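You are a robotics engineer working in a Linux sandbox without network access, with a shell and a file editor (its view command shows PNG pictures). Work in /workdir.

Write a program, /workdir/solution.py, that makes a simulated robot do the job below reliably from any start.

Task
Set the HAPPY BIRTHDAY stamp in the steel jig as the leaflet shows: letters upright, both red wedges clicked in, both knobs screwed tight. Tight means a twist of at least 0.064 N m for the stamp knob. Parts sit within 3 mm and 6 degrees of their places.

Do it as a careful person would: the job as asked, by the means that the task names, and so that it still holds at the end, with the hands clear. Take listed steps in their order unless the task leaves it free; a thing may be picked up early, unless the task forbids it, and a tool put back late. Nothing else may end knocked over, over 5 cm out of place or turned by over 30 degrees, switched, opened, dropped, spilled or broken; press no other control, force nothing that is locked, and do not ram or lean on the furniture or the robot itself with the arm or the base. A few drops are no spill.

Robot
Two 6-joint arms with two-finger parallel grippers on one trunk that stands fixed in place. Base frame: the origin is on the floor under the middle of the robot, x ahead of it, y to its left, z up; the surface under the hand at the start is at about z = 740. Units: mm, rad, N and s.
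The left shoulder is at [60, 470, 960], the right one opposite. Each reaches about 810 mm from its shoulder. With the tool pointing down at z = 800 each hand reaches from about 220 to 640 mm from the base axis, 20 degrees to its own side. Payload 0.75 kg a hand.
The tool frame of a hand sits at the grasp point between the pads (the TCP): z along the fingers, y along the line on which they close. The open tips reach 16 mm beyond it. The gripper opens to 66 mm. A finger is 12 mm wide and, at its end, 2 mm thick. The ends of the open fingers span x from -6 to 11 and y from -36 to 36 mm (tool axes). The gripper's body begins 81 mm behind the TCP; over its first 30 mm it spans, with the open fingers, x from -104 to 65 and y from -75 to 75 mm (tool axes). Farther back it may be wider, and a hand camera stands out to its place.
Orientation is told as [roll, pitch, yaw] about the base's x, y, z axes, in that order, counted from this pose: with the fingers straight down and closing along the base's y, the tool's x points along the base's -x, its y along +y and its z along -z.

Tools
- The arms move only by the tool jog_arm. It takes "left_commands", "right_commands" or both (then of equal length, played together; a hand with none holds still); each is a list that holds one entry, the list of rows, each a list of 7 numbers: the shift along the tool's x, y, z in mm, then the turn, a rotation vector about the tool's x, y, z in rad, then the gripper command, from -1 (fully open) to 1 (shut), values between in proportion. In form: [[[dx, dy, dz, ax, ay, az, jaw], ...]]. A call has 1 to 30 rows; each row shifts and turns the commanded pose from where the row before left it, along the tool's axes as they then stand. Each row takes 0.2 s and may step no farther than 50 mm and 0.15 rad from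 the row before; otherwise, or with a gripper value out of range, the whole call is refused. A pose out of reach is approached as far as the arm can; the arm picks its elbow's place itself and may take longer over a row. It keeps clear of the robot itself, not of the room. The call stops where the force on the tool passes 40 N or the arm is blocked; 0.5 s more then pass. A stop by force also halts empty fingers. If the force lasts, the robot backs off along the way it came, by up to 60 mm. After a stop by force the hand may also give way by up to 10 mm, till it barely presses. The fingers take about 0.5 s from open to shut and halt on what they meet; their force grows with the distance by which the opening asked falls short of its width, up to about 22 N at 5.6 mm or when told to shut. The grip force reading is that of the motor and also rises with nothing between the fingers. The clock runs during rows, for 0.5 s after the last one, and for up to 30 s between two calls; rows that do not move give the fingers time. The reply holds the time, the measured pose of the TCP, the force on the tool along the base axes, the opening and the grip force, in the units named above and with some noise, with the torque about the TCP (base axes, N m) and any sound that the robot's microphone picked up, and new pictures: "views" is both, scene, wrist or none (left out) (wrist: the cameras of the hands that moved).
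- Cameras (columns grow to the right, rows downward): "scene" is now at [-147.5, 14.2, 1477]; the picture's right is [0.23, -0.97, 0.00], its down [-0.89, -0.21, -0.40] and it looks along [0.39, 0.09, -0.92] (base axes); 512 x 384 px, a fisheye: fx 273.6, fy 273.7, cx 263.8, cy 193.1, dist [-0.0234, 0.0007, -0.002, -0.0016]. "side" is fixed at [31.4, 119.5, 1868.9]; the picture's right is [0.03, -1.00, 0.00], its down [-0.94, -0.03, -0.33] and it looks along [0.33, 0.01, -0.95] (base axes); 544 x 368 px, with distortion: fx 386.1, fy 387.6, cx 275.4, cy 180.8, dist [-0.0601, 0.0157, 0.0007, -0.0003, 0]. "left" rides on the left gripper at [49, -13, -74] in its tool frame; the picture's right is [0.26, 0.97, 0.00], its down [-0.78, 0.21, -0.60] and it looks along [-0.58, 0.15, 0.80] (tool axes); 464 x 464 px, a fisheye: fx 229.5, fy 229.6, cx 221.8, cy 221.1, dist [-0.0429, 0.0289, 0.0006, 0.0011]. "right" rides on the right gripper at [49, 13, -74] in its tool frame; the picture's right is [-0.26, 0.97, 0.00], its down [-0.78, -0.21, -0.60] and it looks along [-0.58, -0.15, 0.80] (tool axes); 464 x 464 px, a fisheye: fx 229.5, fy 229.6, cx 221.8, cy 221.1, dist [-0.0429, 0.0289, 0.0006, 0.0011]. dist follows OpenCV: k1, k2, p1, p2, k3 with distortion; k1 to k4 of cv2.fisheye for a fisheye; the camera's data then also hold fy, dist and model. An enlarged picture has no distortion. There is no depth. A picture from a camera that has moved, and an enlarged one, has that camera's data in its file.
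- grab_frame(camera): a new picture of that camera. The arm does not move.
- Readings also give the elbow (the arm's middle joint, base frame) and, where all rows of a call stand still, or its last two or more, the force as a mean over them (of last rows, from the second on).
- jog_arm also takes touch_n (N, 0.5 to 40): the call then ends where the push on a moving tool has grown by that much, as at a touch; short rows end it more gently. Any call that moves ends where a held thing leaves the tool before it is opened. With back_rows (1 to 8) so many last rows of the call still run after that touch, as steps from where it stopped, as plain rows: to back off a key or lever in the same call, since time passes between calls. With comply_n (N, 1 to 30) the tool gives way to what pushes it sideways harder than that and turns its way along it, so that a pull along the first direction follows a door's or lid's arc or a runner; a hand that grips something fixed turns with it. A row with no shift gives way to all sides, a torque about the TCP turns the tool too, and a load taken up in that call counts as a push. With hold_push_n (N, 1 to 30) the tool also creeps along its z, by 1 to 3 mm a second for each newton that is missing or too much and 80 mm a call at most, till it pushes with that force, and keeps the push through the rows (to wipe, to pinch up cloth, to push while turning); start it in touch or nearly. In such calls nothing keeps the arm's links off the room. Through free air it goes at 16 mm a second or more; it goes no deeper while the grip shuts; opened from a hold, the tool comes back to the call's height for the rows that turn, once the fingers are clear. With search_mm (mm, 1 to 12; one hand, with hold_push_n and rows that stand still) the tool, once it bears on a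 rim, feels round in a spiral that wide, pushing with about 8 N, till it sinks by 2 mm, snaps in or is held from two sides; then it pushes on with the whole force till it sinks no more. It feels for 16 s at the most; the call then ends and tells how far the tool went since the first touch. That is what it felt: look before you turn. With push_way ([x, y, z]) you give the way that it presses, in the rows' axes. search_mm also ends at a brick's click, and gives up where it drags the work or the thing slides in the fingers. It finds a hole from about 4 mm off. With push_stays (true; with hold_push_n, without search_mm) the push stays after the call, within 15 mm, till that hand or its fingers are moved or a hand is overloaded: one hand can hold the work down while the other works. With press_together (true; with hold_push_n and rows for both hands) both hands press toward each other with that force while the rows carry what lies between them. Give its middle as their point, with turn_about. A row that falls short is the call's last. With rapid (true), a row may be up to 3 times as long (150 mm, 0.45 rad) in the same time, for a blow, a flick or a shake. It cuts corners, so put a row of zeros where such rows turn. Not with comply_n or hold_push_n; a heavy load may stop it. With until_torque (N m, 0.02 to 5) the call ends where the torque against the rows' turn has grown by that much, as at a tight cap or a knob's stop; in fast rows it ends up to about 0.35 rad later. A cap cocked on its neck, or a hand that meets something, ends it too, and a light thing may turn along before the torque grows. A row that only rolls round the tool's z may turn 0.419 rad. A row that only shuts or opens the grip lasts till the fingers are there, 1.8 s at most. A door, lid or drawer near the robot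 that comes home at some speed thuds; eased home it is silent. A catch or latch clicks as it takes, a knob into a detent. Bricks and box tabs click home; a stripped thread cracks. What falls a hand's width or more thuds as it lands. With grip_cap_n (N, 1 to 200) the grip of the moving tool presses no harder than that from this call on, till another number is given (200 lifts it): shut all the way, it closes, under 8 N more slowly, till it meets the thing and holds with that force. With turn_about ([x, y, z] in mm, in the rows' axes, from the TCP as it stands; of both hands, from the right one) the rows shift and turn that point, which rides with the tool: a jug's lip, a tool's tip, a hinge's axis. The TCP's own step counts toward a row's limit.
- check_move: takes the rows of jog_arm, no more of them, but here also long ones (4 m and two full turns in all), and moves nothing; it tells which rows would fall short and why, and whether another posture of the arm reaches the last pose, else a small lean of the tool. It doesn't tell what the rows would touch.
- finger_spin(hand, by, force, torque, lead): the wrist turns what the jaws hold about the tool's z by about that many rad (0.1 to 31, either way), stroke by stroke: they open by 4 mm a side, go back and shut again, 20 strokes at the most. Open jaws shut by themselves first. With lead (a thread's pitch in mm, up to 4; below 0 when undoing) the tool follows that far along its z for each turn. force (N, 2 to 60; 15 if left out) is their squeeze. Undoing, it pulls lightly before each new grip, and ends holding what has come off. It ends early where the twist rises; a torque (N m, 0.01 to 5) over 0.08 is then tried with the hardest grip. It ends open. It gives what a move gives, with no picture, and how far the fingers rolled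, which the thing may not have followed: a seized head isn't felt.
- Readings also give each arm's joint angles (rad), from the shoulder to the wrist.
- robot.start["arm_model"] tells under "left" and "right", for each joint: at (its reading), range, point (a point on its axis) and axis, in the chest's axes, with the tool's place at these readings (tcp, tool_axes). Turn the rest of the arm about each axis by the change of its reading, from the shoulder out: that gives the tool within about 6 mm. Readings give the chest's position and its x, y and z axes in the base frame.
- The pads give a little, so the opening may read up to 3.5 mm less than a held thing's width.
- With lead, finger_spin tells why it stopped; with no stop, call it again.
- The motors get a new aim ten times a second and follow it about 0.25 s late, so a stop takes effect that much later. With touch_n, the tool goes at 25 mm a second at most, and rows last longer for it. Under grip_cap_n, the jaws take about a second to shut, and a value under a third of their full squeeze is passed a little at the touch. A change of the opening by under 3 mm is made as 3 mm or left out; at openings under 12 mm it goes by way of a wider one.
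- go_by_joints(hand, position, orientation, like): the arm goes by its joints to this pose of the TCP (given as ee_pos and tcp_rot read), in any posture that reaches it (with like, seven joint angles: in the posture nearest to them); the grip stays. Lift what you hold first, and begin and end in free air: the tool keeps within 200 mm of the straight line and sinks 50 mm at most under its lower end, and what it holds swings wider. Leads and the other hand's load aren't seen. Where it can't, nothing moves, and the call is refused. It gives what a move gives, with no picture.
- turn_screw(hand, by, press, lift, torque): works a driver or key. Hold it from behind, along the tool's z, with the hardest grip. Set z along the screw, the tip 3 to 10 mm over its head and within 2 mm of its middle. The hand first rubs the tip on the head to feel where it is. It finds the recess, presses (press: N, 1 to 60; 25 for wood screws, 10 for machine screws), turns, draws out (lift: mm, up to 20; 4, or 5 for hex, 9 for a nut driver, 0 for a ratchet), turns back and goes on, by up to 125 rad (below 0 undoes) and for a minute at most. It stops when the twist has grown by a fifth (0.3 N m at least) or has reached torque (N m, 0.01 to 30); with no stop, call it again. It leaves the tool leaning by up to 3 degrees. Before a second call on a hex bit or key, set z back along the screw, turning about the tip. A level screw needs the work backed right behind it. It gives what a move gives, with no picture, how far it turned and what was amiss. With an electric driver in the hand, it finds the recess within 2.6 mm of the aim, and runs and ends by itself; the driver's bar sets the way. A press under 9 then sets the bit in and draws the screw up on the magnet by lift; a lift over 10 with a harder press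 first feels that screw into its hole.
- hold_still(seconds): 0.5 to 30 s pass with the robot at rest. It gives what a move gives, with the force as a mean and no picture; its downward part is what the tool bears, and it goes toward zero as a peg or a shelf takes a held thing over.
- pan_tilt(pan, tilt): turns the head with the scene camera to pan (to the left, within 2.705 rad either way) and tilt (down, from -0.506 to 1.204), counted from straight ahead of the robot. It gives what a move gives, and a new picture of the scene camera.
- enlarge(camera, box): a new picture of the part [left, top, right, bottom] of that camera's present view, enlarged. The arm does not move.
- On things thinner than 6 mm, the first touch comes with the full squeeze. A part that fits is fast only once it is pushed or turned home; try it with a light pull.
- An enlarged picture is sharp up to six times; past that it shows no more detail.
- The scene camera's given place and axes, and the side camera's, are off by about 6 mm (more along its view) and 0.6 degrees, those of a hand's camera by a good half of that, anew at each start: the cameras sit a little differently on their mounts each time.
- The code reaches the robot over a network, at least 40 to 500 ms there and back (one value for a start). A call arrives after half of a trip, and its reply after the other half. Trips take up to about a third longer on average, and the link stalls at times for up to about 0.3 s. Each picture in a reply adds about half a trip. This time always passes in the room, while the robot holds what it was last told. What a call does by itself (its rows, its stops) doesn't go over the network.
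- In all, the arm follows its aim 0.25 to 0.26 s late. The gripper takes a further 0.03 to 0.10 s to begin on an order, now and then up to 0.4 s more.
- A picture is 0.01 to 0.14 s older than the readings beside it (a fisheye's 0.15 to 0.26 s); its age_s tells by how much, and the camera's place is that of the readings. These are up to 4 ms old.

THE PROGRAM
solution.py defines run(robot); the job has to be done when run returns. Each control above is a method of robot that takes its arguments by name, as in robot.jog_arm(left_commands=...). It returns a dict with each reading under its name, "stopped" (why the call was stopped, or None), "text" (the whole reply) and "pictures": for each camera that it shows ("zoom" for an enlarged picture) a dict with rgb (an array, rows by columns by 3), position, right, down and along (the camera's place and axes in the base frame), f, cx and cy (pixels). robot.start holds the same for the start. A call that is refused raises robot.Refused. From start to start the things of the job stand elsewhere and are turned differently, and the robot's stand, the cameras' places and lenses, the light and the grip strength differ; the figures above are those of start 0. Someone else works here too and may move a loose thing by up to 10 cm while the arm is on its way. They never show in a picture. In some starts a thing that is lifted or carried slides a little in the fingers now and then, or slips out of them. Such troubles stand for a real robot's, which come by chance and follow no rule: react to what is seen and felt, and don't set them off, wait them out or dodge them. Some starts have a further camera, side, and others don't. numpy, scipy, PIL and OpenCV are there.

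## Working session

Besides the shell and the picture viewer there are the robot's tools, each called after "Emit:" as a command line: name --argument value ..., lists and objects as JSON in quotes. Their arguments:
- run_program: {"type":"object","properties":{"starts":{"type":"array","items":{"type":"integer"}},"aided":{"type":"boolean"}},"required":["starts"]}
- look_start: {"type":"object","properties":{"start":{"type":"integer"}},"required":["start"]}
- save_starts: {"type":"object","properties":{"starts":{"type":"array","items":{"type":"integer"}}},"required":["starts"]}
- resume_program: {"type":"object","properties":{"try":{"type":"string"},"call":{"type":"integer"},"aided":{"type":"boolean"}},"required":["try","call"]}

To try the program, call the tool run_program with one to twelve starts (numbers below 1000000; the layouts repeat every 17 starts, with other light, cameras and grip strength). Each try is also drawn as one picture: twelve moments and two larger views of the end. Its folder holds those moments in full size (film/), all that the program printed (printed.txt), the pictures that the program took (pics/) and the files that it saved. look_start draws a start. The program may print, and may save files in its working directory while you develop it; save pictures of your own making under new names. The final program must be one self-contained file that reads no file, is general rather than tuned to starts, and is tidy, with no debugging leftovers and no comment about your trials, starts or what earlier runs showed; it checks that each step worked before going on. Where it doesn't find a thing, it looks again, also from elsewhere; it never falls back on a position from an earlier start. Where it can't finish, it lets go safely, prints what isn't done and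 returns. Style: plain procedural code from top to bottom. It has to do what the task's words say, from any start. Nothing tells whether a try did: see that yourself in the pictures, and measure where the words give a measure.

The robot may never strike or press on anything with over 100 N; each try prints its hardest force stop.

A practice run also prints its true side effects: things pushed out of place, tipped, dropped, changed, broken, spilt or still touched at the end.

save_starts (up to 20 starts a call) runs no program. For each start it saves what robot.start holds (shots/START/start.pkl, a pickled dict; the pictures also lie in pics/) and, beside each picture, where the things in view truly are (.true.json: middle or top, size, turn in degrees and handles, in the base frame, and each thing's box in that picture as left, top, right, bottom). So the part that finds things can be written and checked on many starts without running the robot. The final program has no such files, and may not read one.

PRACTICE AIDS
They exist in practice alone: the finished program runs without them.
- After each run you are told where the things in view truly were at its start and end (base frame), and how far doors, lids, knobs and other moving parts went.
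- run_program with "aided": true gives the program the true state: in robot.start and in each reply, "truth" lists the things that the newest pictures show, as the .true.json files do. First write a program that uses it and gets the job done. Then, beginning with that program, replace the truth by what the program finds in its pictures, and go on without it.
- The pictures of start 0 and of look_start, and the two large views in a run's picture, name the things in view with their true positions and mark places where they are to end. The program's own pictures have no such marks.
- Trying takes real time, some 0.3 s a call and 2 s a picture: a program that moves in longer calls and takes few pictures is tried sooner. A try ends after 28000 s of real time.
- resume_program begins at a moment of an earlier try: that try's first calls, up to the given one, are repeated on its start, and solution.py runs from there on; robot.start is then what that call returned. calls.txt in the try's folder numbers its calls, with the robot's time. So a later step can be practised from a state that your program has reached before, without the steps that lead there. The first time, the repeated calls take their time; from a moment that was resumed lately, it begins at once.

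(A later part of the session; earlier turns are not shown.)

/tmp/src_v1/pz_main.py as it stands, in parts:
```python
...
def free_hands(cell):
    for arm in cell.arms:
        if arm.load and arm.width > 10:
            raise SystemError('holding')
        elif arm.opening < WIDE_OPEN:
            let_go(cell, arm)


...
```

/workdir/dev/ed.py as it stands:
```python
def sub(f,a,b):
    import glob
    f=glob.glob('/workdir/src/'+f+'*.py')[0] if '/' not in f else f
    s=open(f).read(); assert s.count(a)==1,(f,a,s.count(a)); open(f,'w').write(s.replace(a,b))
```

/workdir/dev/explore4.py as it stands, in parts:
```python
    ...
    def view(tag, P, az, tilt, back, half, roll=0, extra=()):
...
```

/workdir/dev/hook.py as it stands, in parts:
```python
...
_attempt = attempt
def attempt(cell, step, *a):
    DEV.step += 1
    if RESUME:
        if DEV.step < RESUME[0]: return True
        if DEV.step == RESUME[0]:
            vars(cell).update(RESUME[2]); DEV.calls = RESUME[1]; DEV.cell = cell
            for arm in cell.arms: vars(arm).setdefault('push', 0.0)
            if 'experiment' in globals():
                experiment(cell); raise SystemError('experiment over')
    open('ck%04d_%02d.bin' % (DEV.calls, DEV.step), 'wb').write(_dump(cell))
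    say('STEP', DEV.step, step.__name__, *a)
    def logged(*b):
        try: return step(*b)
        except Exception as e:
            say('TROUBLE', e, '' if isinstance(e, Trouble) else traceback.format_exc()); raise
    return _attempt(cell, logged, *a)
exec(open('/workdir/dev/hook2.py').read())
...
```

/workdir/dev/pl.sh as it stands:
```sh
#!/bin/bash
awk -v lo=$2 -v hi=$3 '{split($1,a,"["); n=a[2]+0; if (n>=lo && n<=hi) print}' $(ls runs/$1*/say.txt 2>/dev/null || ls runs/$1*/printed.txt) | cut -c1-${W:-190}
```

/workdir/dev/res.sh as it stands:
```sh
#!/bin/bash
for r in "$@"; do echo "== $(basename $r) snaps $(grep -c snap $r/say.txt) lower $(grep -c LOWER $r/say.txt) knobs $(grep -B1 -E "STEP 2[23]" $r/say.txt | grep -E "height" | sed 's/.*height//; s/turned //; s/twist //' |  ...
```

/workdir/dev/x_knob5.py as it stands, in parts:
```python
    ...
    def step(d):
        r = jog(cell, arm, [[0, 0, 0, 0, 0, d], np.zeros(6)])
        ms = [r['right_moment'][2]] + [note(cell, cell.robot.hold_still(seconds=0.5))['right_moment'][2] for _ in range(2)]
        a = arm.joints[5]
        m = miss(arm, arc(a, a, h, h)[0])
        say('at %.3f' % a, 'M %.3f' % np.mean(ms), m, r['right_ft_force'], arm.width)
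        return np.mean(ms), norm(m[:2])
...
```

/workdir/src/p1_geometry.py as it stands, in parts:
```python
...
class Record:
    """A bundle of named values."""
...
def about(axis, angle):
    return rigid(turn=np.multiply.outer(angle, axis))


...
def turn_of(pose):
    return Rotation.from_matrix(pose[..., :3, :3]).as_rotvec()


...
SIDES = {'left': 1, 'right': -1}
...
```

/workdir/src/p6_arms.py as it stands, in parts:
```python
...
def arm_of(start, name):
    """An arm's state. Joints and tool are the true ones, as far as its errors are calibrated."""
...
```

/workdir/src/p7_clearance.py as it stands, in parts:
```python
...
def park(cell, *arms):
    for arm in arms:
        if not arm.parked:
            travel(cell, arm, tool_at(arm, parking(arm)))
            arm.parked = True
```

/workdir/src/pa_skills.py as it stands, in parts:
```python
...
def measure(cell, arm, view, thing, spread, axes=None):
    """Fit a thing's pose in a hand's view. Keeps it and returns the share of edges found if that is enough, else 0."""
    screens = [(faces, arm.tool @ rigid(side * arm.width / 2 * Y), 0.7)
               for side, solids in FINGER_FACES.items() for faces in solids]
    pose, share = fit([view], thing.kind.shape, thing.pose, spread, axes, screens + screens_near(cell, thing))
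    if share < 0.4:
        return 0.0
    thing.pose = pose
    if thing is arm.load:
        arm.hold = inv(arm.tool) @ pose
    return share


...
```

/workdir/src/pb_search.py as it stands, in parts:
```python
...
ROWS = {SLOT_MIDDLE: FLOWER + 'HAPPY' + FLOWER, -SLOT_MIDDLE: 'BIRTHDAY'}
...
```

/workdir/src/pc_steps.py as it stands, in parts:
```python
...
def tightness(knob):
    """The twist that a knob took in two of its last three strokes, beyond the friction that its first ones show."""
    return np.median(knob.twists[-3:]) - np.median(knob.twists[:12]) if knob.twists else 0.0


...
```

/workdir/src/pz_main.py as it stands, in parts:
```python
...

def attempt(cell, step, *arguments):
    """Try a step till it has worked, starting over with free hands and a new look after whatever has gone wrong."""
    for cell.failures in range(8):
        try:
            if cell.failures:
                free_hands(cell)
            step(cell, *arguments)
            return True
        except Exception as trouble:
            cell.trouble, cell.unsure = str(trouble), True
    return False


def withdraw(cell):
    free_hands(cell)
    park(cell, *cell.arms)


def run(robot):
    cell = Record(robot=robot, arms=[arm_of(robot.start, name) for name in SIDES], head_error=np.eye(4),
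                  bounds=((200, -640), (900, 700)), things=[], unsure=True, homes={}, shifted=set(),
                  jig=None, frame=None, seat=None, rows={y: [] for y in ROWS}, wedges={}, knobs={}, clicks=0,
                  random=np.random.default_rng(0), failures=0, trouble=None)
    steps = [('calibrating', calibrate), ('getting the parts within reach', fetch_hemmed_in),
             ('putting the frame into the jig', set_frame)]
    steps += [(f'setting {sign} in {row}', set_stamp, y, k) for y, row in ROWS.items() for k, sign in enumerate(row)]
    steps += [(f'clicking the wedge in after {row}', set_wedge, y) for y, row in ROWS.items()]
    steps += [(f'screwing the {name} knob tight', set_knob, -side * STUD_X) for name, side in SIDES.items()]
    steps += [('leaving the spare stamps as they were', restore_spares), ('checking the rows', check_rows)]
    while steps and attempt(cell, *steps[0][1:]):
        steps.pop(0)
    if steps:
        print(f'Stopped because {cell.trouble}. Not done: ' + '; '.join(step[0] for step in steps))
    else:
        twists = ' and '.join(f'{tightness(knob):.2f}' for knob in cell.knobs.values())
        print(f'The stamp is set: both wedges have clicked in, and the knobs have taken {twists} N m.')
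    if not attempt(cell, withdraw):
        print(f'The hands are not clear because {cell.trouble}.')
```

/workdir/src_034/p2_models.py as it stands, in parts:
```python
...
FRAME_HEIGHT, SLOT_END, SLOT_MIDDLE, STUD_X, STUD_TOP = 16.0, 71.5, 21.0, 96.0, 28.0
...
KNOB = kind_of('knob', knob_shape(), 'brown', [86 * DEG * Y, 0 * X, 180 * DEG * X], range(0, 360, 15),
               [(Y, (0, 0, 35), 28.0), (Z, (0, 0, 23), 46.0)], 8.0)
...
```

Emit:
run_program --starts '[181,182,183,184,185,186,187,188,189,190,191,192]'

```text
start 181: the program ran to its end; ended at 2703 s after 1290 calls; force stops 0; side effects: none; picture: runs/039_start181/film.png
truly, at the start (base frame, mm): stamp frame middle [688.0, -412.0, 754.0], turned 34.0 degrees; flower stamp middle [605.0, -51.0, 758.0], turned 96.0 degrees; letter h stamp middle [428.0, -342.0, 758.0], turned -165.0 degrees; letter a stamp middle [495.0, -430.0, 758.0], turned 76.0 degrees; letter p stamp middle [578.0, 218.0, 758.0], turned -76.0 degrees; letter p stamp middle [409.0, -114.0, 758.0], turned 36.0 degrees; letter y stamp middle [569.0, -3.0, 758.0], turned 156.0 degrees; flower stamp middle [656.0, -270.0, 758.0], turned 85.0 degrees; letter b stamp middle [421.0, -394.0, 758.0], turned -125.0 degrees; letter i stamp middle [356.0, 6.0, 758.0], turned -23.0 degrees; letter r stamp middle [541.0, 355.0, 758.0], turned 137.0 degrees; letter t stamp middle [347.0, 198.0, 758.0], turned 60.0 degrees; letter h stamp middle [647.0, 109.0, 758.0], turned 127.0 degrees; letter d stamp middle [623.0, -10.0, 758.0], turned -142.0 degrees; letter a stamp middle [621.0, -161.0, 758.0], turned -29.0 degrees; letter y stamp middle [621.0, 280.0, 758.0], turned 39.0 degrees
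truly, at the end (base frame, mm): stamp frame middle [502.0, -83.0, 762.0], turned -90.0 degrees; flower stamp middle [523.0, -128.0, 766.0], turned -90.0 degrees; letter h stamp middle [523.0, -44.0, 766.0], turned -90.0 degrees; letter a stamp middle [524.0, -60.0, 766.0], turned -90.0 degrees; letter p stamp middle [523.0, -92.0, 766.0], turned -90.0 degrees; letter p stamp middle [523.0, -76.0, 766.0], turned -90.0 degrees; letter y stamp middle [523.0, -108.0, 766.0], turned -90.0 degrees; flower stamp middle [523.0, -24.0, 766.0], turned 90.0 degrees; letter b stamp middle [481.0, -20.0, 766.0], turned -90.0 degrees; letter i stamp middle [481.0, -36.0, 766.0], turned -90.0 degrees; letter r stamp middle [481.0, -52.0, 766.0], turned -90.0 degrees; letter t stamp middle [481.0, -68.0, 766.0], turned -90.0 degrees; letter h stamp middle [481.0, -84.0, 766.0], turned -90.0 degrees; letter d stamp middle [481.0, -100.0, 766.0], turned -90.0 degrees; letter a stamp middle [481.0, -116.0, 766.0], turned -90.0 degrees; letter y stamp middle [481.0, -132.0, 766.0], turned -90.0 degrees
The stamp is set: both wedges have clicked in, and the knobs have taken 0.17 and 0.11 N m.

start 182: the program ran to its end; ended at 2668 s after 1258 calls; force stops 0; side effects: none; picture: runs/039_start182/film.png
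truly, at the start (base frame, mm): stamp frame middle [301.0, -78.0, 754.0], turned 111.0 degrees; flower stamp middle [364.0, 226.0, 758.0], turned -90.0 degrees; letter h stamp middle [552.0, -128.0, 758.0], turned 3.0 degrees; letter a stamp middle [588.0, -97.0, 758.0], turned -101.0 degrees; letter p stamp middle [449.0, 445.0, 758.0], turned 34.0 degrees; letter p stamp middle [546.0, 385.0, 758.0], turned 95.0 degrees; letter y stamp middle [480.0, 104.0, 758.0], turned 94.0 degrees; flower stamp middle [602.0, 11.0, 758.0], turned -176.0 degrees; letter b stamp middle [467.0, -403.0, 758.0], turned -63.0 degrees; letter i stamp middle [527.0, 59.0, 758.0], turned -170.0 degrees; letter r stamp middle [298.0, 78.0, 758.0], turned -14.0 degrees; letter t stamp middle [619.0, 315.0, 758.0], turned 27.0 degrees; letter h stamp middle [663.0, 339.0, 758.0], turned 143.0 degrees; letter d stamp middle [423.0, 321.0, 758.0], turned 24.0 degrees; letter a stamp middle [422.0, -225.0, 758.0], turned -54.0 degrees; letter y stamp middle [571.0, 62.0, 758.0], turned -86.0 degrees
truly, at the end (base frame, mm): stamp frame middle [452.0, -33.0, 762.0], turned -90.0 degrees; flower stamp middle [473.0, 26.0, 766.0], turned 90.0 degrees; letter h stamp middle [473.0, 6.0, 766.0], turned -90.0 degrees; letter a stamp middle [431.0, -66.0, 766.0], turned -90.0 degrees; letter p stamp middle [473.0, -42.0, 766.0], turned -90.0 degrees; letter p stamp middle [473.0, -26.0, 766.0], turned -90.0 degrees; letter y stamp middle [473.0, -58.0, 766.0], turned -90.0 degrees; flower stamp middle [473.0, -78.0, 766.0], turned -90.0 degrees; letter b stamp middle [431.0, 30.0, 766.0], turned -90.0 degrees; letter i stamp middle [431.0, 14.0, 766.0], turned -90.0 degrees; letter r stamp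 middle [431.0, -2.0, 766.0], turned -90.0 degrees; letter t stamp middle [431.0, -18.0, 766.0], turned -90.0 degrees; letter h stamp middle [431.0, -34.0, 766.0], turned -90.0 degrees; letter d stamp middle [431.0, -50.0, 766.0], turned -90.0 degrees; letter a stamp middle [473.0, -10.0, 766.0], turned -90.0 degrees; letter y stamp middle [431.0, -82.0, 766.0], turned -90.0 degrees
The stamp is set: both wedges have clicked in, and the knobs have taken 0.12 and 0.22 N m.

start 183: the program ran to its end; ended at 2602 s after 1157 calls; force stops 0; side effects: none; picture: runs/039_start183/film.png
truly, at the start (base frame, mm): stamp frame middle [557.0, -285.0, 754.0], turned -107.0 degrees; flower stamp middle [326.0, 247.0, 758.0], turned 2.0 degrees; letter h stamp middle [323.0, -221.0, 758.0], turned 120.0 degrees; letter a stamp middle [300.0, -100.0, 758.0], turned -73.0 degrees; letter p stamp middle [404.0, 163.0, 758.0], turned -145.0 degrees; letter p stamp middle [577.0, 409.0, 758.0], turned 92.0 degrees; letter y stamp middle [638.0, 262.0, 758.0], turned 90.0 degrees; flower stamp middle [552.0, 38.0, 758.0], turned -4.0 degrees; letter b stamp middle [377.0, -287.0, 758.0], turned -38.0 degrees; letter i stamp middle [563.0, 212.0, 758.0], turned -113.0 degrees; letter r stamp middle [378.0, 240.0, 758.0], turned 64.0 degrees; letter t stamp middle [589.0, 269.0, 758.0], turned 82.0 degrees; letter h stamp middle [458.0, 317.0, 758.0], turned 32.0 degrees; letter d stamp middle [327.0, 357.0, 758.0], turned 128.0 degrees; letter a stamp middle [400.0, -391.0, 758.0], turned -64.0 degrees; letter y stamp middle [527.0, 149.0, 758.0], turned 176.0 degrees
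truly, at the end (base frame, mm): stamp frame middle [452.0, -33.0, 762.0], turned -90.0 degrees; flower stamp middle [473.0, 26.0, 766.0], turned -90.0 degrees; letter h stamp middle [473.0, 6.0, 766.0], turned -90.0 degrees; letter a stamp middle [431.0, -66.0, 766.0], turned -90.0 degrees; letter p stamp middle [473.0, -26.0, 766.0], turned -90.0 degrees; letter p stamp middle [473.0, -42.0, 766.0], turned -90.0 degrees; letter y stamp middle [431.0, -83.0, 766.0], turned -90.0 degrees; flower stamp middle [473.0, -79.0, 766.0], turned -90.0 degrees; letter b stamp middle [431.0, 30.0, 766.0], turned -90.0 degrees; letter i stamp middle [431.0, 14.0, 766.0], turned -90.0 degrees; letter r stamp middle [431.0, -2.0, 766.0], turned -90.0 degrees; letter t stamp middle [431.0, -18.0, 766.0], turned -90.0 degrees; letter h stamp middle [431.0, -34.0, 766.0], turned -90.0 degrees; letter d stamp middle [431.0, -50.0, 766.0], turned -90.0 degrees; letter a stamp middle [473.0, -10.0, 766.0], turned -90.0 degrees; letter y stamp middle [473.0, -58.0, 766.0], turned -90.0 degrees
The stamp is set: both wedges have clicked in, and the knobs have taken 0.11 and 0.17 N m.

start 184: the program ran to its end; ended at 2776 s after 1224 calls; force stops 0; side effects: none; picture: runs/039_start184/film.png
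truly, at the start (base frame, mm): stamp frame middle [621.0, -349.0, 754.0], turned -163.0 degrees; flower stamp middle [479.0, 308.0, 758.0], turned -39.0 degrees; letter h stamp middle [382.0, -61.0, 758.0], turned 100.0 degrees; letter a stamp middle [423.0, -472.0, 758.0], turned -163.0 degrees; letter p stamp middle [304.0, 218.0, 758.0], turned -104.0 degrees; letter p stamp middle [661.0, 366.0, 758.0], turned 114.0 degrees; letter y stamp middle [385.0, 102.0, 758.0], turned -50.0 degrees; flower stamp middle [324.0, -95.0, 758.0], turned 135.0 degrees; letter b stamp middle [373.0, 0.0, 758.0], turned 134.0 degrees; letter i stamp middle [368.0, 293.0, 758.0], turned -166.0 degrees; letter r stamp middle [353.0, 227.0, 758.0], turned 135.0 degrees; letter t stamp middle [685.0, 261.0, 758.0], turned 179.0 degrees; letter h stamp middle [605.0, 247.0, 758.0], turned 96.0 degrees; letter d stamp middle [575.0, 192.0, 758.0], turned 78.0 degrees; letter a stamp middle [554.0, 29.0, 758.0], turned 118.0 degrees; letter y stamp middle [434.0, 348.0, 758.0], turned -93.0 degrees
truly, at the end (base frame, mm): stamp frame middle [452.0, -33.0, 762.0], turned -90.0 degrees; flower stamp middle [473.0, -79.0, 766.0], turned -90.0 degrees; letter h stamp middle [473.0, 6.0, 766.0], turned -90.0 degrees; letter a stamp middle [473.0, -10.0, 766.0], turned -90.0 degrees; letter p stamp middle [473.0, -26.0, 766.0], turned -90.0 degrees; letter p stamp middle [473.0, -42.0, 766.0], turned -90.0 degrees; letter y stamp middle [431.0, -82.0, 766.0], turned -90.0 degrees; flower stamp middle [473.0, 26.0, 766.0], turned 90.0 degrees; letter b stamp middle [431.0, 30.0, 766.0], turned -90.0 degrees; letter i stamp middle [431.0, 14.0, 766.0], turned -90.0 degrees; letter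 r stamp middle [431.0, -2.0, 766.0], turned -90.0 degrees; letter t stamp middle [431.0, -18.0, 766.0], turned -90.0 degrees; letter h stamp middle [431.0, -34.0, 766.0], turned -90.0 degrees; letter d stamp middle [431.0, -50.0, 766.0], turned -90.0 degrees; letter a stamp middle [431.0, -66.0, 766.0], turned -90.0 degrees; letter y stamp middle [473.0, -58.0, 766.0], turned -90.0 degrees
The stamp is set: both wedges have clicked in, and the knobs have taken 0.17 and 0.21 N m.

start 185: the program ran to its end; ended at 2630 s after 1245 calls; force stops 0; side effects: none; picture: runs/039_start185/film.png
truly, at the start (base frame, mm): stamp frame middle [596.0, -265.0, 754.0], turned -94.0 degrees; flower stamp middle [615.0, 38.0, 758.0], turned -171.0 degrees; letter h stamp middle [473.0, -255.0, 758.0], turned -101.0 degrees; letter a stamp middle [371.0, -66.0, 758.0], turned -31.0 degrees; letter p stamp middle [324.0, 342.0, 758.0], turned -38.0 degrees; letter p stamp middle [369.0, 177.0, 758.0], turned 64.0 degrees; letter y stamp middle [531.0, 414.0, 758.0], turned -92.0 degrees; flower stamp middle [346.0, -150.0, 758.0], turned 104.0 degrees; letter b stamp middle [520.0, 8.0, 758.0], turned 106.0 degrees; letter i stamp middle [335.0, 254.0, 758.0], turned 65.0 degrees; letter r stamp middle [548.0, 351.0, 758.0], turned 94.0 degrees; letter t stamp middle [603.0, -112.0, 758.0], turned -61.0 degrees; letter h stamp middle [379.0, 64.0, 758.0], turned 164.0 degrees; letter d stamp middle [444.0, 328.0, 758.0], turned -7.0 degrees; letter a stamp middle [586.0, -13.0, 758.0], turned -34.0 degrees; letter y stamp middle [490.0, 259.0, 758.0], turned -82.0 degrees
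truly, at the end (base frame, mm): stamp frame middle [452.0, -33.0, 762.0], turned -90.0 degrees; flower stamp middle [473.0, -78.0, 766.0], turned 90.0 degrees; letter h stamp middle [473.0, 6.0, 766.0], turned -90.0 degrees; letter a stamp middle [473.0, -10.0, 766.0], turned -90.0 degrees; letter p stamp middle [473.0, -26.0, 766.0], turned -90.0 degrees; letter p stamp middle [473.0, -42.0, 766.0], turned -90.0 degrees; letter y stamp middle [431.0, -82.0, 766.0], turned -90.0 degrees; flower stamp middle [473.0, 26.0, 766.0], turned -90.0 degrees; letter b stamp middle [431.0, 30.0, 766.0], turned -90.0 degrees; letter i stamp middle [431.0, 14.0, 766.0], turned -90.0 degrees; letter r stamp middle [431.0, -2.0, 766.0], turned -90.0 degrees; letter t stamp middle [431.0, -18.0, 766.0], turned -90.0 degrees; letter h stamp middle [431.0, -34.0, 766.0], turned -90.0 degrees; letter d stamp middle [431.0, -50.0, 766.0], turned -90.0 degrees; letter a stamp middle [431.0, -66.0, 766.0], turned -90.0 degrees; letter y stamp middle [473.0, -58.0, 766.0], turned -90.0 degrees
The stamp is set: both wedges have clicked in, and the knobs have taken 0.25 and 0.13 N m.

start 186: the program ran to its end; ended at 2678 s after 1275 calls; force stops 0; side effects: none; picture: runs/039_start186/film.png
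truly, at the start (base frame, mm): stamp frame middle [712.0, -343.0, 754.0], turned -163.0 degrees; flower stamp middle [586.0, 55.0, 758.0], turned 127.0 degrees; letter h stamp middle [296.0, -411.0, 758.0], turned -103.0 degrees; letter a stamp middle [449.0, -240.0, 758.0], turned 47.0 degrees; letter p stamp middle [511.0, 318.0, 758.0], turned 47.0 degrees; letter p stamp middle [591.0, 145.0, 758.0], turned 16.0 degrees; letter y stamp middle [381.0, 217.0, 758.0], turned -141.0 degrees; flower stamp middle [578.0, -69.0, 758.0], turned -90.0 degrees; letter b stamp middle [420.0, -96.0, 758.0], turned 131.0 degrees; letter i stamp middle [588.0, -9.0, 758.0], turned 107.0 degrees; letter r stamp middle [657.0, 130.0, 758.0], turned -120.0 degrees; letter t stamp middle [562.0, 215.0, 758.0], turned 25.0 degrees; letter h stamp middle [485.0, 113.0, 758.0], turned -118.0 degrees; letter d stamp middle [685.0, 252.0, 758.0], turned -154.0 degrees; letter a stamp middle [457.0, -401.0, 758.0], turned 128.0 degrees; letter y stamp middle [601.0, -137.0, 758.0], turned -69.0 degrees
truly, at the end (base frame, mm): stamp frame middle [502.0, -83.0, 762.0], turned -90.0 degrees; flower stamp middle [523.0, -128.0, 766.0], turned 90.0 degrees; letter h stamp middle [523.0, -44.0, 766.0], turned -90.0 degrees; letter a stamp middle [481.0, -116.0, 766.0], turned -90.0 degrees; letter p stamp middle [523.0, -76.0, 766.0], turned -90.0 degrees; letter p stamp middle [523.0, -92.0, 766.0], turned -90.0 degrees; letter y stamp middle [523.0, -108.0, 766.0], turned -90.0 degrees; flower stamp middle [523.0, -24.0, 766.0], turned -90.0 degrees; letter b stamp middle [481.0, -20.0, 766.0], turned -90.0 degrees; letter i stamp middle [481.0, -36.0, 766.0], turned -90.0 degrees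; letter r stamp middle [481.0, -52.0, 766.0], turned -90.0 degrees; letter t stamp middle [481.0, -68.0, 766.0], turned -90.0 degrees; letter h stamp middle [481.0, -84.0, 766.0], turned -90.0 degrees; letter d stamp middle [481.0, -100.0, 766.0], turned -90.0 degrees; letter a stamp middle [523.0, -60.0, 766.0], turned -90.0 degrees; letter y stamp middle [481.0, -132.0, 766.0], turned -90.0 degrees
The stamp is set: both wedges have clicked in, and the knobs have taken 0.14 and 0.21 N m.

start 187: the program ran to its end; ended at 2495 s after 1147 calls; force stops 0; side effects: none; picture: runs/039_start187/film.png
truly, at the start (base frame, mm): stamp frame middle [587.0, -183.0, 754.0], turned -84.0 degrees; flower stamp middle [552.0, 87.0, 758.0], turned 15.0 degrees; letter h stamp middle [320.0, -451.0, 758.0], turned -106.0 degrees; letter a stamp middle [310.0, -364.0, 758.0], turned -36.0 degrees; letter p stamp middle [341.0, -79.0, 758.0], turned -2.0 degrees; letter p stamp middle [457.0, 260.0, 758.0], turned -176.0 degrees; letter y stamp middle [511.0, 238.0, 758.0], turned -146.0 degrees; flower stamp middle [476.0, -264.0, 758.0], turned 123.0 degrees; letter b stamp middle [419.0, -237.0, 758.0], turned 132.0 degrees; letter i stamp middle [612.0, 127.0, 758.0], turned 81.0 degrees; letter r stamp middle [651.0, 182.0, 758.0], turned -177.0 degrees; letter t stamp middle [404.0, 212.0, 758.0], turned 139.0 degrees; letter h stamp middle [390.0, 154.0, 758.0], turned -175.0 degrees; letter d stamp middle [642.0, 353.0, 758.0], turned 180.0 degrees; letter a stamp middle [535.0, -1.0, 758.0], turned -170.0 degrees; letter y stamp middle [608.0, 50.0, 758.0], turned 114.0 degrees
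truly, at the end (base frame, mm): stamp frame middle [452.0, -33.0, 762.0], turned -90.0 degrees; flower stamp middle [473.0, -78.0, 766.0], turned -90.0 degrees; letter h stamp middle [473.0, 6.0, 766.0], turned -90.0 degrees; letter a stamp middle [473.0, -10.0, 766.0], turned -90.0 degrees; letter p stamp middle [473.0, -26.0, 766.0], turned -90.0 degrees; letter p stamp middle [473.0, -42.0, 766.0], turned -90.0 degrees; letter y stamp middle [473.0, -58.0, 766.0], turned -90.0 degrees; flower stamp middle [473.0, 26.0, 766.0], turned -90.0 degrees; letter b stamp middle [431.0, 30.0, 766.0], turned -90.0 degrees; letter i stamp middle [431.0, 14.0, 766.0], turned -90.0 degrees; letter r stamp middle [431.0, -2.0, 766.0], turned -90.0 degrees; letter t stamp middle [431.0, -18.0, 766.0], turned -90.0 degrees; letter h stamp middle [431.0, -34.0, 766.0], turned -90.0 degrees; letter d stamp middle [431.0, -50.0, 766.0], turned -90.0 degrees; letter a stamp middle [431.0, -66.0, 766.0], turned -90.0 degrees; letter y stamp middle [431.0, -82.0, 766.0], turned -90.0 degrees
The stamp is set: both wedges have clicked in, and the knobs have taken 0.18 and 0.14 N m.

start 188: the program ran to its end; ended at 2532 s after 1199 calls; force stops 0; side effects: none; picture: runs/039_start188/film.png
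truly, at the start (base frame, mm): stamp frame middle [709.0, -394.0, 754.0], turned 169.0 degrees; flower stamp middle [557.0, 21.0, 758.0], turned -134.0 degrees; letter h stamp middle [318.0, 57.0, 758.0], turned 23.0 degrees; letter a stamp middle [534.0, -59.0, 758.0], turned 5.0 degrees; letter p stamp middle [565.0, 70.0, 758.0], turned 3.0 degrees; letter p stamp middle [384.0, 74.0, 758.0], turned -132.0 degrees; letter y stamp middle [615.0, 307.0, 758.0], turned 155.0 degrees; flower stamp middle [337.0, -359.0, 758.0], turned 55.0 degrees; letter b stamp middle [610.0, -201.0, 758.0], turned -135.0 degrees; letter i stamp middle [337.0, 172.0, 758.0], turned -41.0 degrees; letter r stamp middle [388.0, 255.0, 758.0], turned 89.0 degrees; letter t stamp middle [428.0, 288.0, 758.0], turned 75.0 degrees; letter h stamp middle [344.0, 429.0, 758.0], turned 141.0 degrees; letter d stamp middle [585.0, 363.0, 758.0], turned 112.0 degrees; letter a stamp middle [514.0, 131.0, 758.0], turned -34.0 degrees; letter y stamp middle [520.0, 87.0, 758.0], turned -153.0 degrees
truly, at the end (base frame, mm): stamp frame middle [452.0, -33.0, 762.0], turned -90.0 degrees; flower stamp middle [473.0, -78.0, 766.0], turned -90.0 degrees; letter h stamp middle [473.0, 6.0, 766.0], turned -90.0 degrees; letter a stamp middle [431.0, -66.0, 766.0], turned -90.0 degrees; letter p stamp middle [473.0, -42.0, 766.0], turned -90.0 degrees; letter p stamp middle [473.0, -26.0, 766.0], turned -90.0 degrees; letter y stamp middle [473.0, -58.0, 766.0], turned -90.0 degrees; flower stamp middle [473.0, 26.0, 766.0], turned -90.0 degrees; letter b stamp middle [431.0, 30.0, 766.0], turned -90.0 degrees; letter i stamp middle [431.0, 14.0, 766.0], turned -90.0 degrees; letter r stamp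 middle [431.0, -2.0, 766.0], turned -90.0 degrees; letter t stamp middle [431.0, -18.0, 766.0], turned -90.0 degrees; letter h stamp middle [431.0, -34.0, 766.0], turned -90.0 degrees; letter d stamp middle [431.0, -50.0, 766.0], turned -90.0 degrees; letter a stamp middle [473.0, -10.0, 766.0], turned -90.0 degrees; letter y stamp middle [431.0, -82.0, 766.0], turned -90.0 degrees
The stamp is set: both wedges have clicked in, and the knobs have taken 0.14 and 0.24 N m.

start 189: the program ran to its end; ended at 2520 s after 1178 calls; force stops 0; side effects: none; picture: runs/039_start189/film.png
truly, at the start (base frame, mm): stamp frame middle [286.0, -66.0, 754.0], turned 89.0 degrees; flower stamp middle [552.0, 401.0, 758.0], turned -178.0 degrees; letter h stamp middle [474.0, -254.0, 758.0], turned -151.0 degrees; letter a stamp middle [514.0, -206.0, 758.0], turned 161.0 degrees; letter p stamp middle [316.0, 138.0, 758.0], turned 150.0 degrees; letter p stamp middle [575.0, 259.0, 758.0], turned 165.0 degrees; letter y stamp middle [520.0, 6.0, 758.0], turned 162.0 degrees; flower stamp middle [369.0, -324.0, 758.0], turned 67.0 degrees; letter b stamp middle [423.0, -319.0, 758.0], turned -124.0 degrees; letter i stamp middle [630.0, 250.0, 758.0], turned -159.0 degrees; letter r stamp middle [438.0, 289.0, 758.0], turned -3.0 degrees; letter t stamp middle [346.0, 278.0, 758.0], turned 30.0 degrees; letter h stamp middle [552.0, -98.0, 758.0], turned 143.0 degrees; letter d stamp middle [618.0, 113.0, 758.0], turned -124.0 degrees; letter a stamp middle [498.0, -412.0, 758.0], turned -137.0 degrees; letter y stamp middle [571.0, 99.0, 758.0], turned 54.0 degrees
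truly, at the end (base frame, mm): stamp frame middle [452.0, -33.0, 762.0], turned -90.0 degrees; flower stamp middle [473.0, -78.0, 766.0], turned 90.0 degrees; letter h stamp middle [473.0, 6.0, 766.0], turned -90.0 degrees; letter a stamp middle [473.0, -10.0, 766.0], turned -90.0 degrees; letter p stamp middle [473.0, -26.0, 766.0], turned -90.0 degrees; letter p stamp middle [473.0, -42.0, 766.0], turned -90.0 degrees; letter y stamp middle [431.0, -82.0, 766.0], turned -90.0 degrees; flower stamp middle [473.0, 26.0, 766.0], turned -90.0 degrees; letter b stamp middle [431.0, 30.0, 766.0], turned -90.0 degrees; letter i stamp middle [431.0, 14.0, 766.0], turned -90.0 degrees; letter r stamp middle [431.0, -2.0, 766.0], turned -90.0 degrees; letter t stamp middle [431.0, -18.0, 766.0], turned -90.0 degrees; letter h stamp middle [431.0, -34.0, 766.0], turned -90.0 degrees; letter d stamp middle [431.0, -50.0, 766.0], turned -90.0 degrees; letter a stamp middle [431.0, -66.0, 766.0], turned -90.0 degrees; letter y stamp middle [473.0, -58.0, 766.0], turned -90.0 degrees
The stamp is set: both wedges have clicked in, and the knobs have taken 0.17 and 0.14 N m.

start 190: the program ran to its end; ended at 2640 s after 1177 calls; force stops 0; side effects: none; picture: runs/039_start190/film.png
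truly, at the start (base frame, mm): stamp frame middle [616.0, -329.0, 754.0], turned -98.0 degrees; flower stamp middle [652.0, 257.0, 758.0], turned 88.0 degrees; letter h stamp middle [289.0, -391.0, 758.0], turned 62.0 degrees; letter a stamp middle [517.0, -53.0, 758.0], turned 14.0 degrees; letter p stamp middle [612.0, 357.0, 758.0], turned -153.0 degrees; letter p stamp middle [714.0, 210.0, 758.0], turned -100.0 degrees; letter y stamp middle [394.0, 369.0, 758.0], turned -47.0 degrees; flower stamp middle [558.0, -108.0, 758.0], turned 162.0 degrees; letter b stamp middle [469.0, -447.0, 758.0], turned 154.0 degrees; letter i stamp middle [360.0, 102.0, 758.0], turned 82.0 degrees; letter r stamp middle [241.0, 188.0, 758.0], turned 118.0 degrees; letter t stamp middle [420.0, 196.0, 758.0], turned -26.0 degrees; letter h stamp middle [388.0, 12.0, 758.0], turned -173.0 degrees; letter d stamp middle [277.0, 55.0, 758.0], turned -139.0 degrees; letter a stamp middle [574.0, 57.0, 758.0], turned 129.0 degrees; letter y stamp middle [517.0, 109.0, 758.0], turned -132.0 degrees
truly, at the end (base frame, mm): stamp frame middle [452.0, -33.0, 762.0], turned -90.0 degrees; flower stamp middle [473.0, -78.0, 766.0], turned -90.0 degrees; letter a stamp middle [473.0, -10.0, 766.0], turned -90.0 degrees; letter p stamp middle [473.0, -26.0, 766.0], turned -90.0 degrees; letter p stamp middle [473.0, -42.0, 766.0], turned -90.0 degrees; letter y stamp middle [473.0, -58.0, 766.0], turned -90.0 degrees; flower stamp middle [473.0, 26.0, 766.0], turned -90.0 degrees; letter b stamp middle [431.0, 30.0, 766.0], turned -90.0 degrees; letter i stamp middle [431.0, 14.0, 766.0], turned -90.0 degrees; letter r stamp middle [431.0, -2.0, 766.0], turned -90.0 degrees; letter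 t stamp middle [431.0, -18.0, 766.0], turned -90.0 degrees; letter h stamp middle [473.0, 6.0, 766.0], turned -90.0 degrees; letter d stamp middle [431.0, -50.0, 766.0], turned -90.0 degrees; letter a stamp middle [431.0, -66.0, 766.0], turned -90.0 degrees; letter y stamp middle [431.0, -82.0, 766.0], turned -90.0 degrees; locking wedge middle [431.0, -98.0, 767.0], turned -91.0 degrees
The stamp is set: both wedges have clicked in, and the knobs have taken 0.31 and 0.28 N m.

start 191: the program ran to its end; ended at 2630 s after 1154 calls; force stops 0; side effects: none; picture: runs/039_start191/film.png
truly, at the start (base frame, mm): stamp frame middle [566.0, -490.0, 754.0], turned 3.0 degrees; flower stamp middle [299.0, -3.0, 758.0], turned -117.0 degrees; letter h stamp middle [485.0, -260.0, 758.0], turned 138.0 degrees; letter a stamp middle [494.0, -395.0, 758.0], turned -164.0 degrees; letter p stamp middle [404.0, 86.0, 758.0], turned -72.0 degrees; letter p stamp middle [319.0, -47.0, 758.0], turned -61.0 degrees; letter y stamp middle [347.0, -102.0, 758.0], turned 170.0 degrees; flower stamp middle [549.0, -185.0, 758.0], turned 95.0 degrees; letter b stamp middle [427.0, -276.0, 758.0], turned 22.0 degrees; letter i stamp middle [552.0, -132.0, 758.0], turned -8.0 degrees; letter r stamp middle [430.0, 296.0, 758.0], turned 70.0 degrees; letter t stamp middle [584.0, 75.0, 758.0], turned -55.0 degrees; letter h stamp middle [539.0, 316.0, 758.0], turned -86.0 degrees; letter d stamp middle [511.0, 356.0, 758.0], turned 12.0 degrees; letter a stamp middle [389.0, -218.0, 758.0], turned 116.0 degrees; letter y stamp middle [398.0, 213.0, 758.0], turned 48.0 degrees
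truly, at the end (base frame, mm): stamp frame middle [452.0, -83.0, 762.0], turned -90.0 degrees; flower stamp middle [473.0, -24.0, 766.0], turned -90.0 degrees; letter h stamp middle [473.0, -44.0, 766.0], turned -90.0 degrees; letter a stamp middle [431.0, -116.0, 766.0], turned -90.0 degrees; letter p stamp middle [473.0, -92.0, 766.0], turned -90.0 degrees; letter y stamp middle [473.0, -108.0, 766.0], turned -90.0 degrees; flower stamp middle [473.0, -128.0, 766.0], turned 90.0 degrees; letter b stamp middle [431.0, -20.0, 766.0], turned -90.0 degrees; letter i stamp middle [431.0, -36.0, 766.0], turned -90.0 degrees; letter r stamp middle [431.0, -52.0, 766.0], turned -90.0 degrees; letter t stamp middle [431.0, -68.0, 766.0], turned -90.0 degrees; letter h stamp middle [431.0, -84.0, 766.0], turned -90.0 degrees; letter d stamp middle [431.0, -100.0, 766.0], turned -90.0 degrees; letter a stamp middle [473.0, -60.0, 766.0], turned -90.0 degrees; letter y stamp middle [431.0, -132.0, 766.0], turned -90.0 degrees; locking wedge middle [473.0, -148.0, 767.0], turned -90.0 degrees
The stamp is set: both wedges have clicked in, and the knobs have taken 0.20 and 0.12 N m.

start 192: the program ran to its end; ended at 2813 s after 1245 calls; force stops 0; side effects: none; picture: runs/039_start192/film.png
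truly, at the start (base frame, mm): stamp frame middle [543.0, -333.0, 754.0], turned -118.0 degrees; flower stamp middle [454.0, 225.0, 758.0], turned 113.0 degrees; letter h stamp middle [567.0, 10.0, 758.0], turned 48.0 degrees; letter a stamp middle [411.0, -345.0, 758.0], turned 89.0 degrees; letter p stamp middle [354.0, 381.0, 758.0], turned 8.0 degrees; letter p stamp middle [450.0, 374.0, 758.0], turned -108.0 degrees; letter y stamp middle [629.0, -44.0, 758.0], turned -3.0 degrees; flower stamp middle [322.0, -82.0, 758.0], turned 170.0 degrees; letter b stamp middle [392.0, -415.0, 758.0], turned -100.0 degrees; letter i stamp middle [358.0, -19.0, 758.0], turned 156.0 degrees; letter r stamp middle [526.0, 66.0, 758.0], turned 141.0 degrees; letter t stamp middle [565.0, 260.0, 758.0], turned -61.0 degrees; letter h stamp middle [620.0, 285.0, 758.0], turned -166.0 degrees; letter d stamp middle [351.0, 44.0, 758.0], turned 93.0 degrees; letter a stamp middle [565.0, -175.0, 758.0], turned 19.0 degrees; letter y stamp middle [631.0, 221.0, 758.0], turned 25.0 degrees
truly, at the end (base frame, mm): stamp frame middle [452.0, -33.0, 762.0], turned -90.0 degrees; flower stamp middle [473.0, -78.0, 766.0], turned 90.0 degrees; letter h stamp middle [431.0, -34.0, 766.0], turned -90.0 degrees; letter a stamp middle [473.0, -10.0, 766.0], turned -90.0 degrees; letter p stamp middle [473.0, -26.0, 766.0], turned -90.0 degrees; letter p stamp middle [473.0, -42.0, 766.0], turned -90.0 degrees; letter y stamp middle [431.0, -82.0, 766.0], turned -90.0 degrees; flower stamp middle [473.0, 26.0, 766.0], turned -90.0 degrees; letter b stamp middle [431.0, 30.0, 766.0], turned -90.0 degrees; letter i stamp middle [431.0, 14.0, 766.0], turned -90.0 degrees; letter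 r stamp middle [431.0, -2.0, 766.0], turned -90.0 degrees; letter t stamp middle [431.0, -18.0, 766.0], turned -90.0 degrees; letter h stamp middle [473.0, 6.0, 766.0], turned -90.0 degrees; letter d stamp middle [431.0, -50.0, 766.0], turned -90.0 degrees; letter a stamp middle [431.0, -66.0, 766.0], turned -90.0 degrees; letter y stamp middle [473.0, -58.0, 766.0], turned -90.0 degrees
The stamp is set: both wedges have clicked in, and the knobs have taken 0.18 and 0.17 N m.
```

```bash
cd /workdir && N=6 dev/res.sh runs/039* | sed 's/The stamp is set.*//' | cut -c1-170; ls runs/039_start190/pics | tail -8; cat > dev/t_end.py <<'P'
import sys,glob,json,cv2,numpy as np
out=[]
for r in sorted(sum([glob.glob(a) for a in sys.argv[2:]],[])):
    best=None
    for f in sorted(glob.glob(r+'/pics/*zoom*.png'),key=lambda f:int(f.split('/')[-1].split('_')[0]))[-6:]:
        im=cv2.imread(f); b,g,rr=[im[...,k].astype(float)+8 for k in range(3)]
        t=np.log(rr/g); m=(t<np.median(t)-0.35).astype(np.uint8)
        m=cv2.morphologyEx(m,cv2.MORPH_CLOSE,np.ones((25,25),np.uint8))
        n,_,st,c=cv2.connectedComponentsWithStats(m)
        if best is None or f.endswith(sorted(glob.glob(r+'/pics/*zoom*.png'),key=lambda f:int(f.split('/')[-1].split('_')[0]))[-5].split('/')[-1]): best=(im,st,c)
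    im,st,c=best
    h,w=im.shape[:2]
    im=cv2.resize(im[:int(0.42*h),int(0.15*w):int(0.98*w)],(440,220),interpolation=cv2.INTER_AREA)
    im=(255*(im/255.)**0.8).astype(np.uint8)
    cv2.putText(im,r[-3:],(4,16),0,0.55,(0,255,255),1,cv2.LINE_AA); out.append(im)
while len(out)%3: out.append(out[0]*0)
cv2.imwrite(sys.argv[1],np.vstack([np.hstack(out[k:k+3]) for k in range(0,len(out),3)]))
P
python3 dev/t_end.py /tmp/end.png 'runs/039*'
```

```text
== 039_start181 snaps 2 lower 2 knobs  16.59 39.2 0.14| 16.69 38.5 0.15| 
== 039_start182 snaps 2 lower 1 knobs  16.35 38.6 0.21| 16.33 38.6 0.28| 
[409 845s] TROUBLE the stamp has shifted too far in the fingers 
[410 846s]   ASIDE stamp
== 039_start183 snaps 2 lower 1 knobs  16.92 38.7 0.15| 16.38 38.4 0.23| 
[794 1698s] TROUBLE the knob is not as it was seen 
== 039_start184 snaps 2 lower 1 knobs  16.80 39.1 0.22| 16.30 38.3 0.26| 
== 039_start185 snaps 2 lower 2 knobs  16.49 38.6 0.34| 16.33 38.5 0.18| 
== 039_start186 snaps 2 lower 2 knobs  16.72 38.8 0.15| 16.00 38.5 0.25| 
== 039_start187 snaps 2 lower 1 knobs  16.59 39.1 0.22| 16.36 38.6 0.23| 
[948 2025s] TROUBLE the knob has shifted too far in the fingers 
[950 2028s]   ASIDE knob
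== 039_start188 snaps 2 lower 4 knobs  16.59 38.7 0.22| 16.50 38.9 0.31| 
== 039_start189 snaps 2 lower 2 knobs  16.46 39.1 0.24| 16.39 38.1 0.23| 
[1011 2120s] TROUBLE the knob is not as it was seen 
== 039_start190 snaps 2 lower 3 knobs  16.51 38.5 0.36| 16.18 39.0 0.35| 
== 039_start191 snaps 2 lower 1 knobs  16.63 39.0 0.24| 16.43 38.6 0.17| 
== 039_start192 snaps 2 lower 5 knobs  16.53 38.6 0.21| 16.46 38.4 0.21| 
977_zoom.json
977_zoom.png
984_zoom.json
984_zoom.png
991_zoom.json
991_zoom.png
999_zoom.json
999_zoom.png
```

View /tmp/end.png

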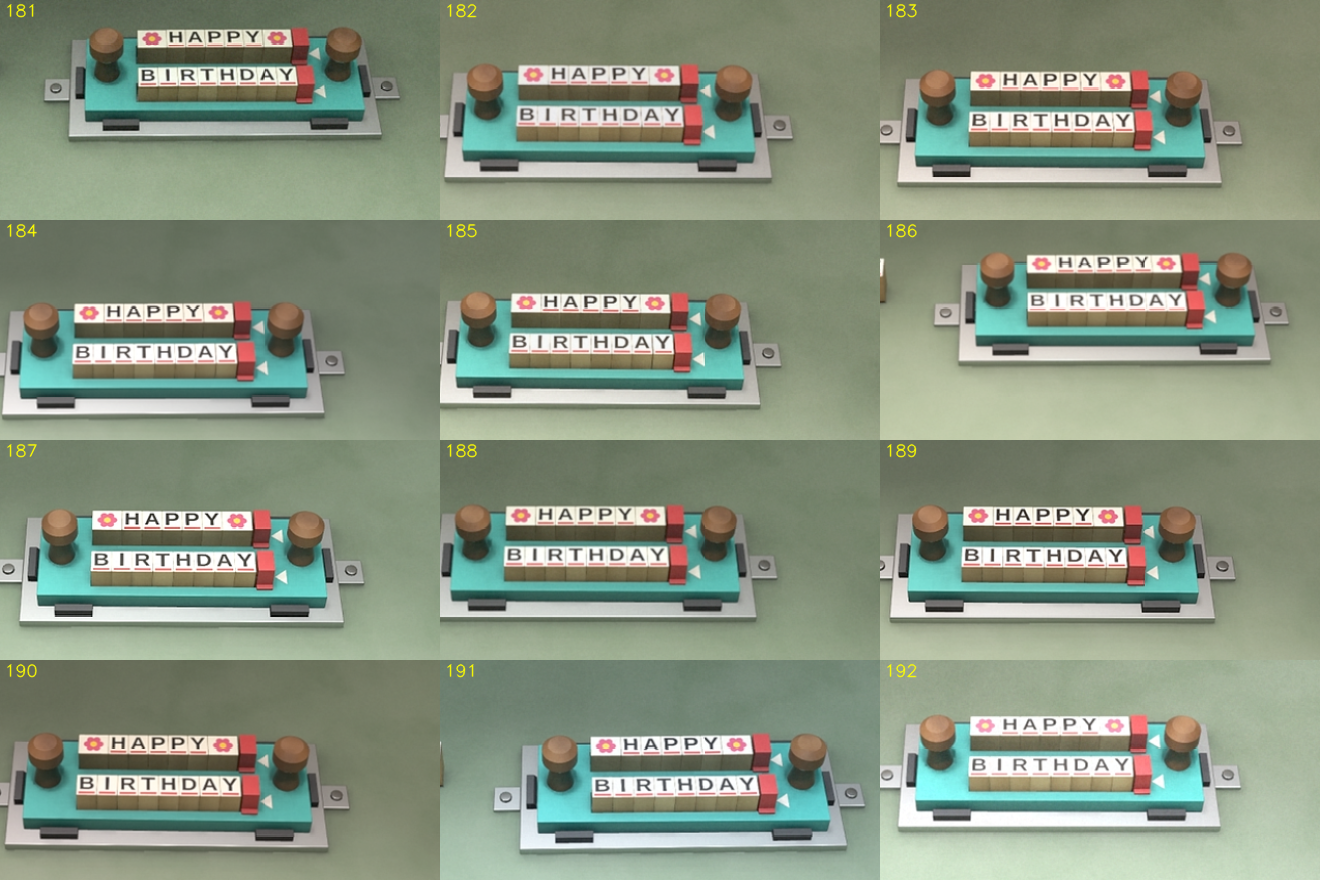

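```bash
cd /workdir && W=170 dev/pl.sh 039_start182 395 425 | grep -v settle; W=170 dev/pl.sh 039_start187 930 975 | grep -v settle
```

```text
[406 836s]   fit r stampfH share 0.93 [ 2.9   0.09 -6.98] [ 1.54 -2.   -0.35] z 37.0 w 18.9
[409 845s]   fit r stampfH share 0.89 [ 0.18 -0.02 -0.14] [ 0.18 -0.27  0.2 ] z 63.4 w 18.9
[409 845s]   fit r frame share 0.95 [-0.18 -0.66  0.99] [0.51 0.14 0.18] z 9.1 w 18.9
[409 845s] TROUBLE the stamp has shifted too far in the fingers 
[410 846s]   ASIDE stamp
[411 846s]   fit r stampfH share 0.88 [0.03 0.03 0.05] [0.03 0.07 0.01] z 63.6 w 18.9
[932 1989s] STEP 22 set_knob 96.0
[932 1989s] PLAN knob None [677. 229.] ('left', 'tilt 35', np.float64(46.0), 4.5, False, array([310.,  19.]), 6.8)
[935 1999s]   fit l knob share 0.70 [ 1.71 -0.01  0.99] [ 1.51 -0.81  1.4 ] z 12.2 w 65.5
[945 2013s]   fit l knobH share 0.67 [0.33 0.64 0.27] [-0.55  4.27  0.01] z 59.0 w 45.2
[945 2013s]   fit l knobH share 0.65 [-0.01  0.02 -0.01] [-0.28 -5.63  0.03] z 59.0 w 45.2
[948 2025s]   fit l knobH share 0.72 [-0.1  -0.22 -0.22] [ -0.24 -11.48   0.15] z 54.6 w 45.2
[948 2025s]   fit l knobH share 0.72 [0.02 0.01 0.01] [-0.13 -5.83  0.19] z 54.5 w 45.2
[948 2025s] TROUBLE the knob has shifted too far in the fingers 
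[950 2028s]     glide 1 miss [-3.35 -4.19  3.27] [-0.91  0.76 -0.13] [0.1, 1.9, -6.4]
[950 2028s]   ASIDE knob
[951 2028s]   fit l knobH share 0.76 [0.06 0.07 0.06] [0.01 1.02 0.  ] z 76.3 w 45.2
[951 2028s]   fit l knobH share 0.75 [-0.    0.01 -0.04] [-0.09 -5.75  0.1 ] z 76.3 w 45.2
[966 2051s] survey {'leaflet': 0, 'jig': 0, 'frame': 0, 'wedge': 0, 'knob': 1} EKL []
[966 2051s] PLAN knob None [297. -23.] ('left', 'tilt 41', np.float64(28.0), 4.5, True, array([ 453., -130.]), 3.4)
[968 2059s]   fit l knob share 0.74 [ 1.26  1.06 -2.45] [ 1.6  -0.81  1.21] z 8.7 w 66.0
[975 2070s]   fit l knobH share 0.76 [ 0.77  0.24 -0.34] [-0.07 -0.23  0.18] z 57.0 w 26.5
[975 2070s]   fit l knobH share 0.75 [-0.  0.  0.] [0.43 0.   0.44] z 57.0 w 26.5
```

```bash
cd /workdir && cat > /tmp/fix3.py <<'P'
exec(open('dev/ed.py').read())
sub('pa', '''    """Fit a thing's pose in a hand's view. Keeps it and returns the share of edges found if that is enough, else 0."""
''', '''    """Fit a thing's pose in a hand's view. Keeps it and returns the share of edges found if that is enough, else 0.

    A knob's turn about its own axis does not show, and is left as it was.
    """
''')
sub('pa', '''        return 0.0
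    thing.pose = pose
''', '''        return 0.0
    if thing.kind is KNOB:
        pose = pose @ about(Z, -turn_of(inv(thing.pose) @ pose)[2])
    thing.pose = pose
''')
s=open('src/pz_main.py').read()
s=s[:s.index('def attempt(')]+'''def withdraw(cell):
    free_hands(cell)
    park(cell, *cell.arms)


def attempt(cell, name, step, *arguments):
    """Try a step till it has worked, starting over with free hands and a new look after whatever has gone wrong."""
    for cell.failures in range(8):
        try:
            if cell.failures:
                free_hands(cell)
            step(cell, *arguments)
            return True
        except Exception as trouble:
            print(f'Trouble in {name}: {trouble}.')
            cell.unsure = True
    return False


def run(robot):
    cell = Record(robot=robot, arms=[arm_of(robot.start, name) for name in SIDES], head_error=np.eye(4),
                  bounds=((200, -640), (900, 700)), things=[], unsure=True, homes={}, shifted=set(),
                  jig=None, frame=None, seat=None, rows={y: [] for y in ROWS}, wedges={}, knobs={}, clicks=0,
                  random=np.random.default_rng(0), failures=0)
    steps = [('calibrating', calibrate), ('getting the parts within reach', fetch_hemmed_in),
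             ('putting the frame into the jig', set_frame)]
    steps += [(f'setting {sign} in {row}', set_stamp, y, k) for y, row in ROWS.items() for k, sign in enumerate(row)]
    steps += [(f'clicking the wedge in after {row}', set_wedge, y) for y, row in ROWS.items()]
    steps += [(f'screwing the {name} knob tight', set_knob, -side * STUD_X) for name, side in SIDES.items()]
    steps += [('leaving the spare stamps as they were', restore_spares), ('checking the rows', check_rows)]
    while steps and attempt(cell, *steps[0]):
        steps.pop(0)
    last = ('taking the hands away', withdraw)
    if not attempt(cell, *last):
        steps.append(last)
    if steps:
        print('Not done: ' + '; '.join(step[0] for step in steps) + '.')
    else:
        twists = ' and '.join(f'{tightness(knob):.2f}' for knob in cell.knobs.values())
        print(f'The stamp is set: both wedges have clicked in, and the knobs have taken {twists} N m.')
'''
open('src/pz_main.py','w').write(s)
sub('/workdir/dev/hook.py','def attempt(cell, step, *a):','def attempt(cell, name, step, *a):')
sub('/workdir/dev/hook.py','return _attempt(cell, logged, *a)','return _attempt(cell, name, logged, *a)')
P
python3 /tmp/fix3.py; python3 dev/unused.py; dev/build.sh
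```

```text
unused top ['run']
twice []
claim unused {'free'}
unread fields []
long []
```

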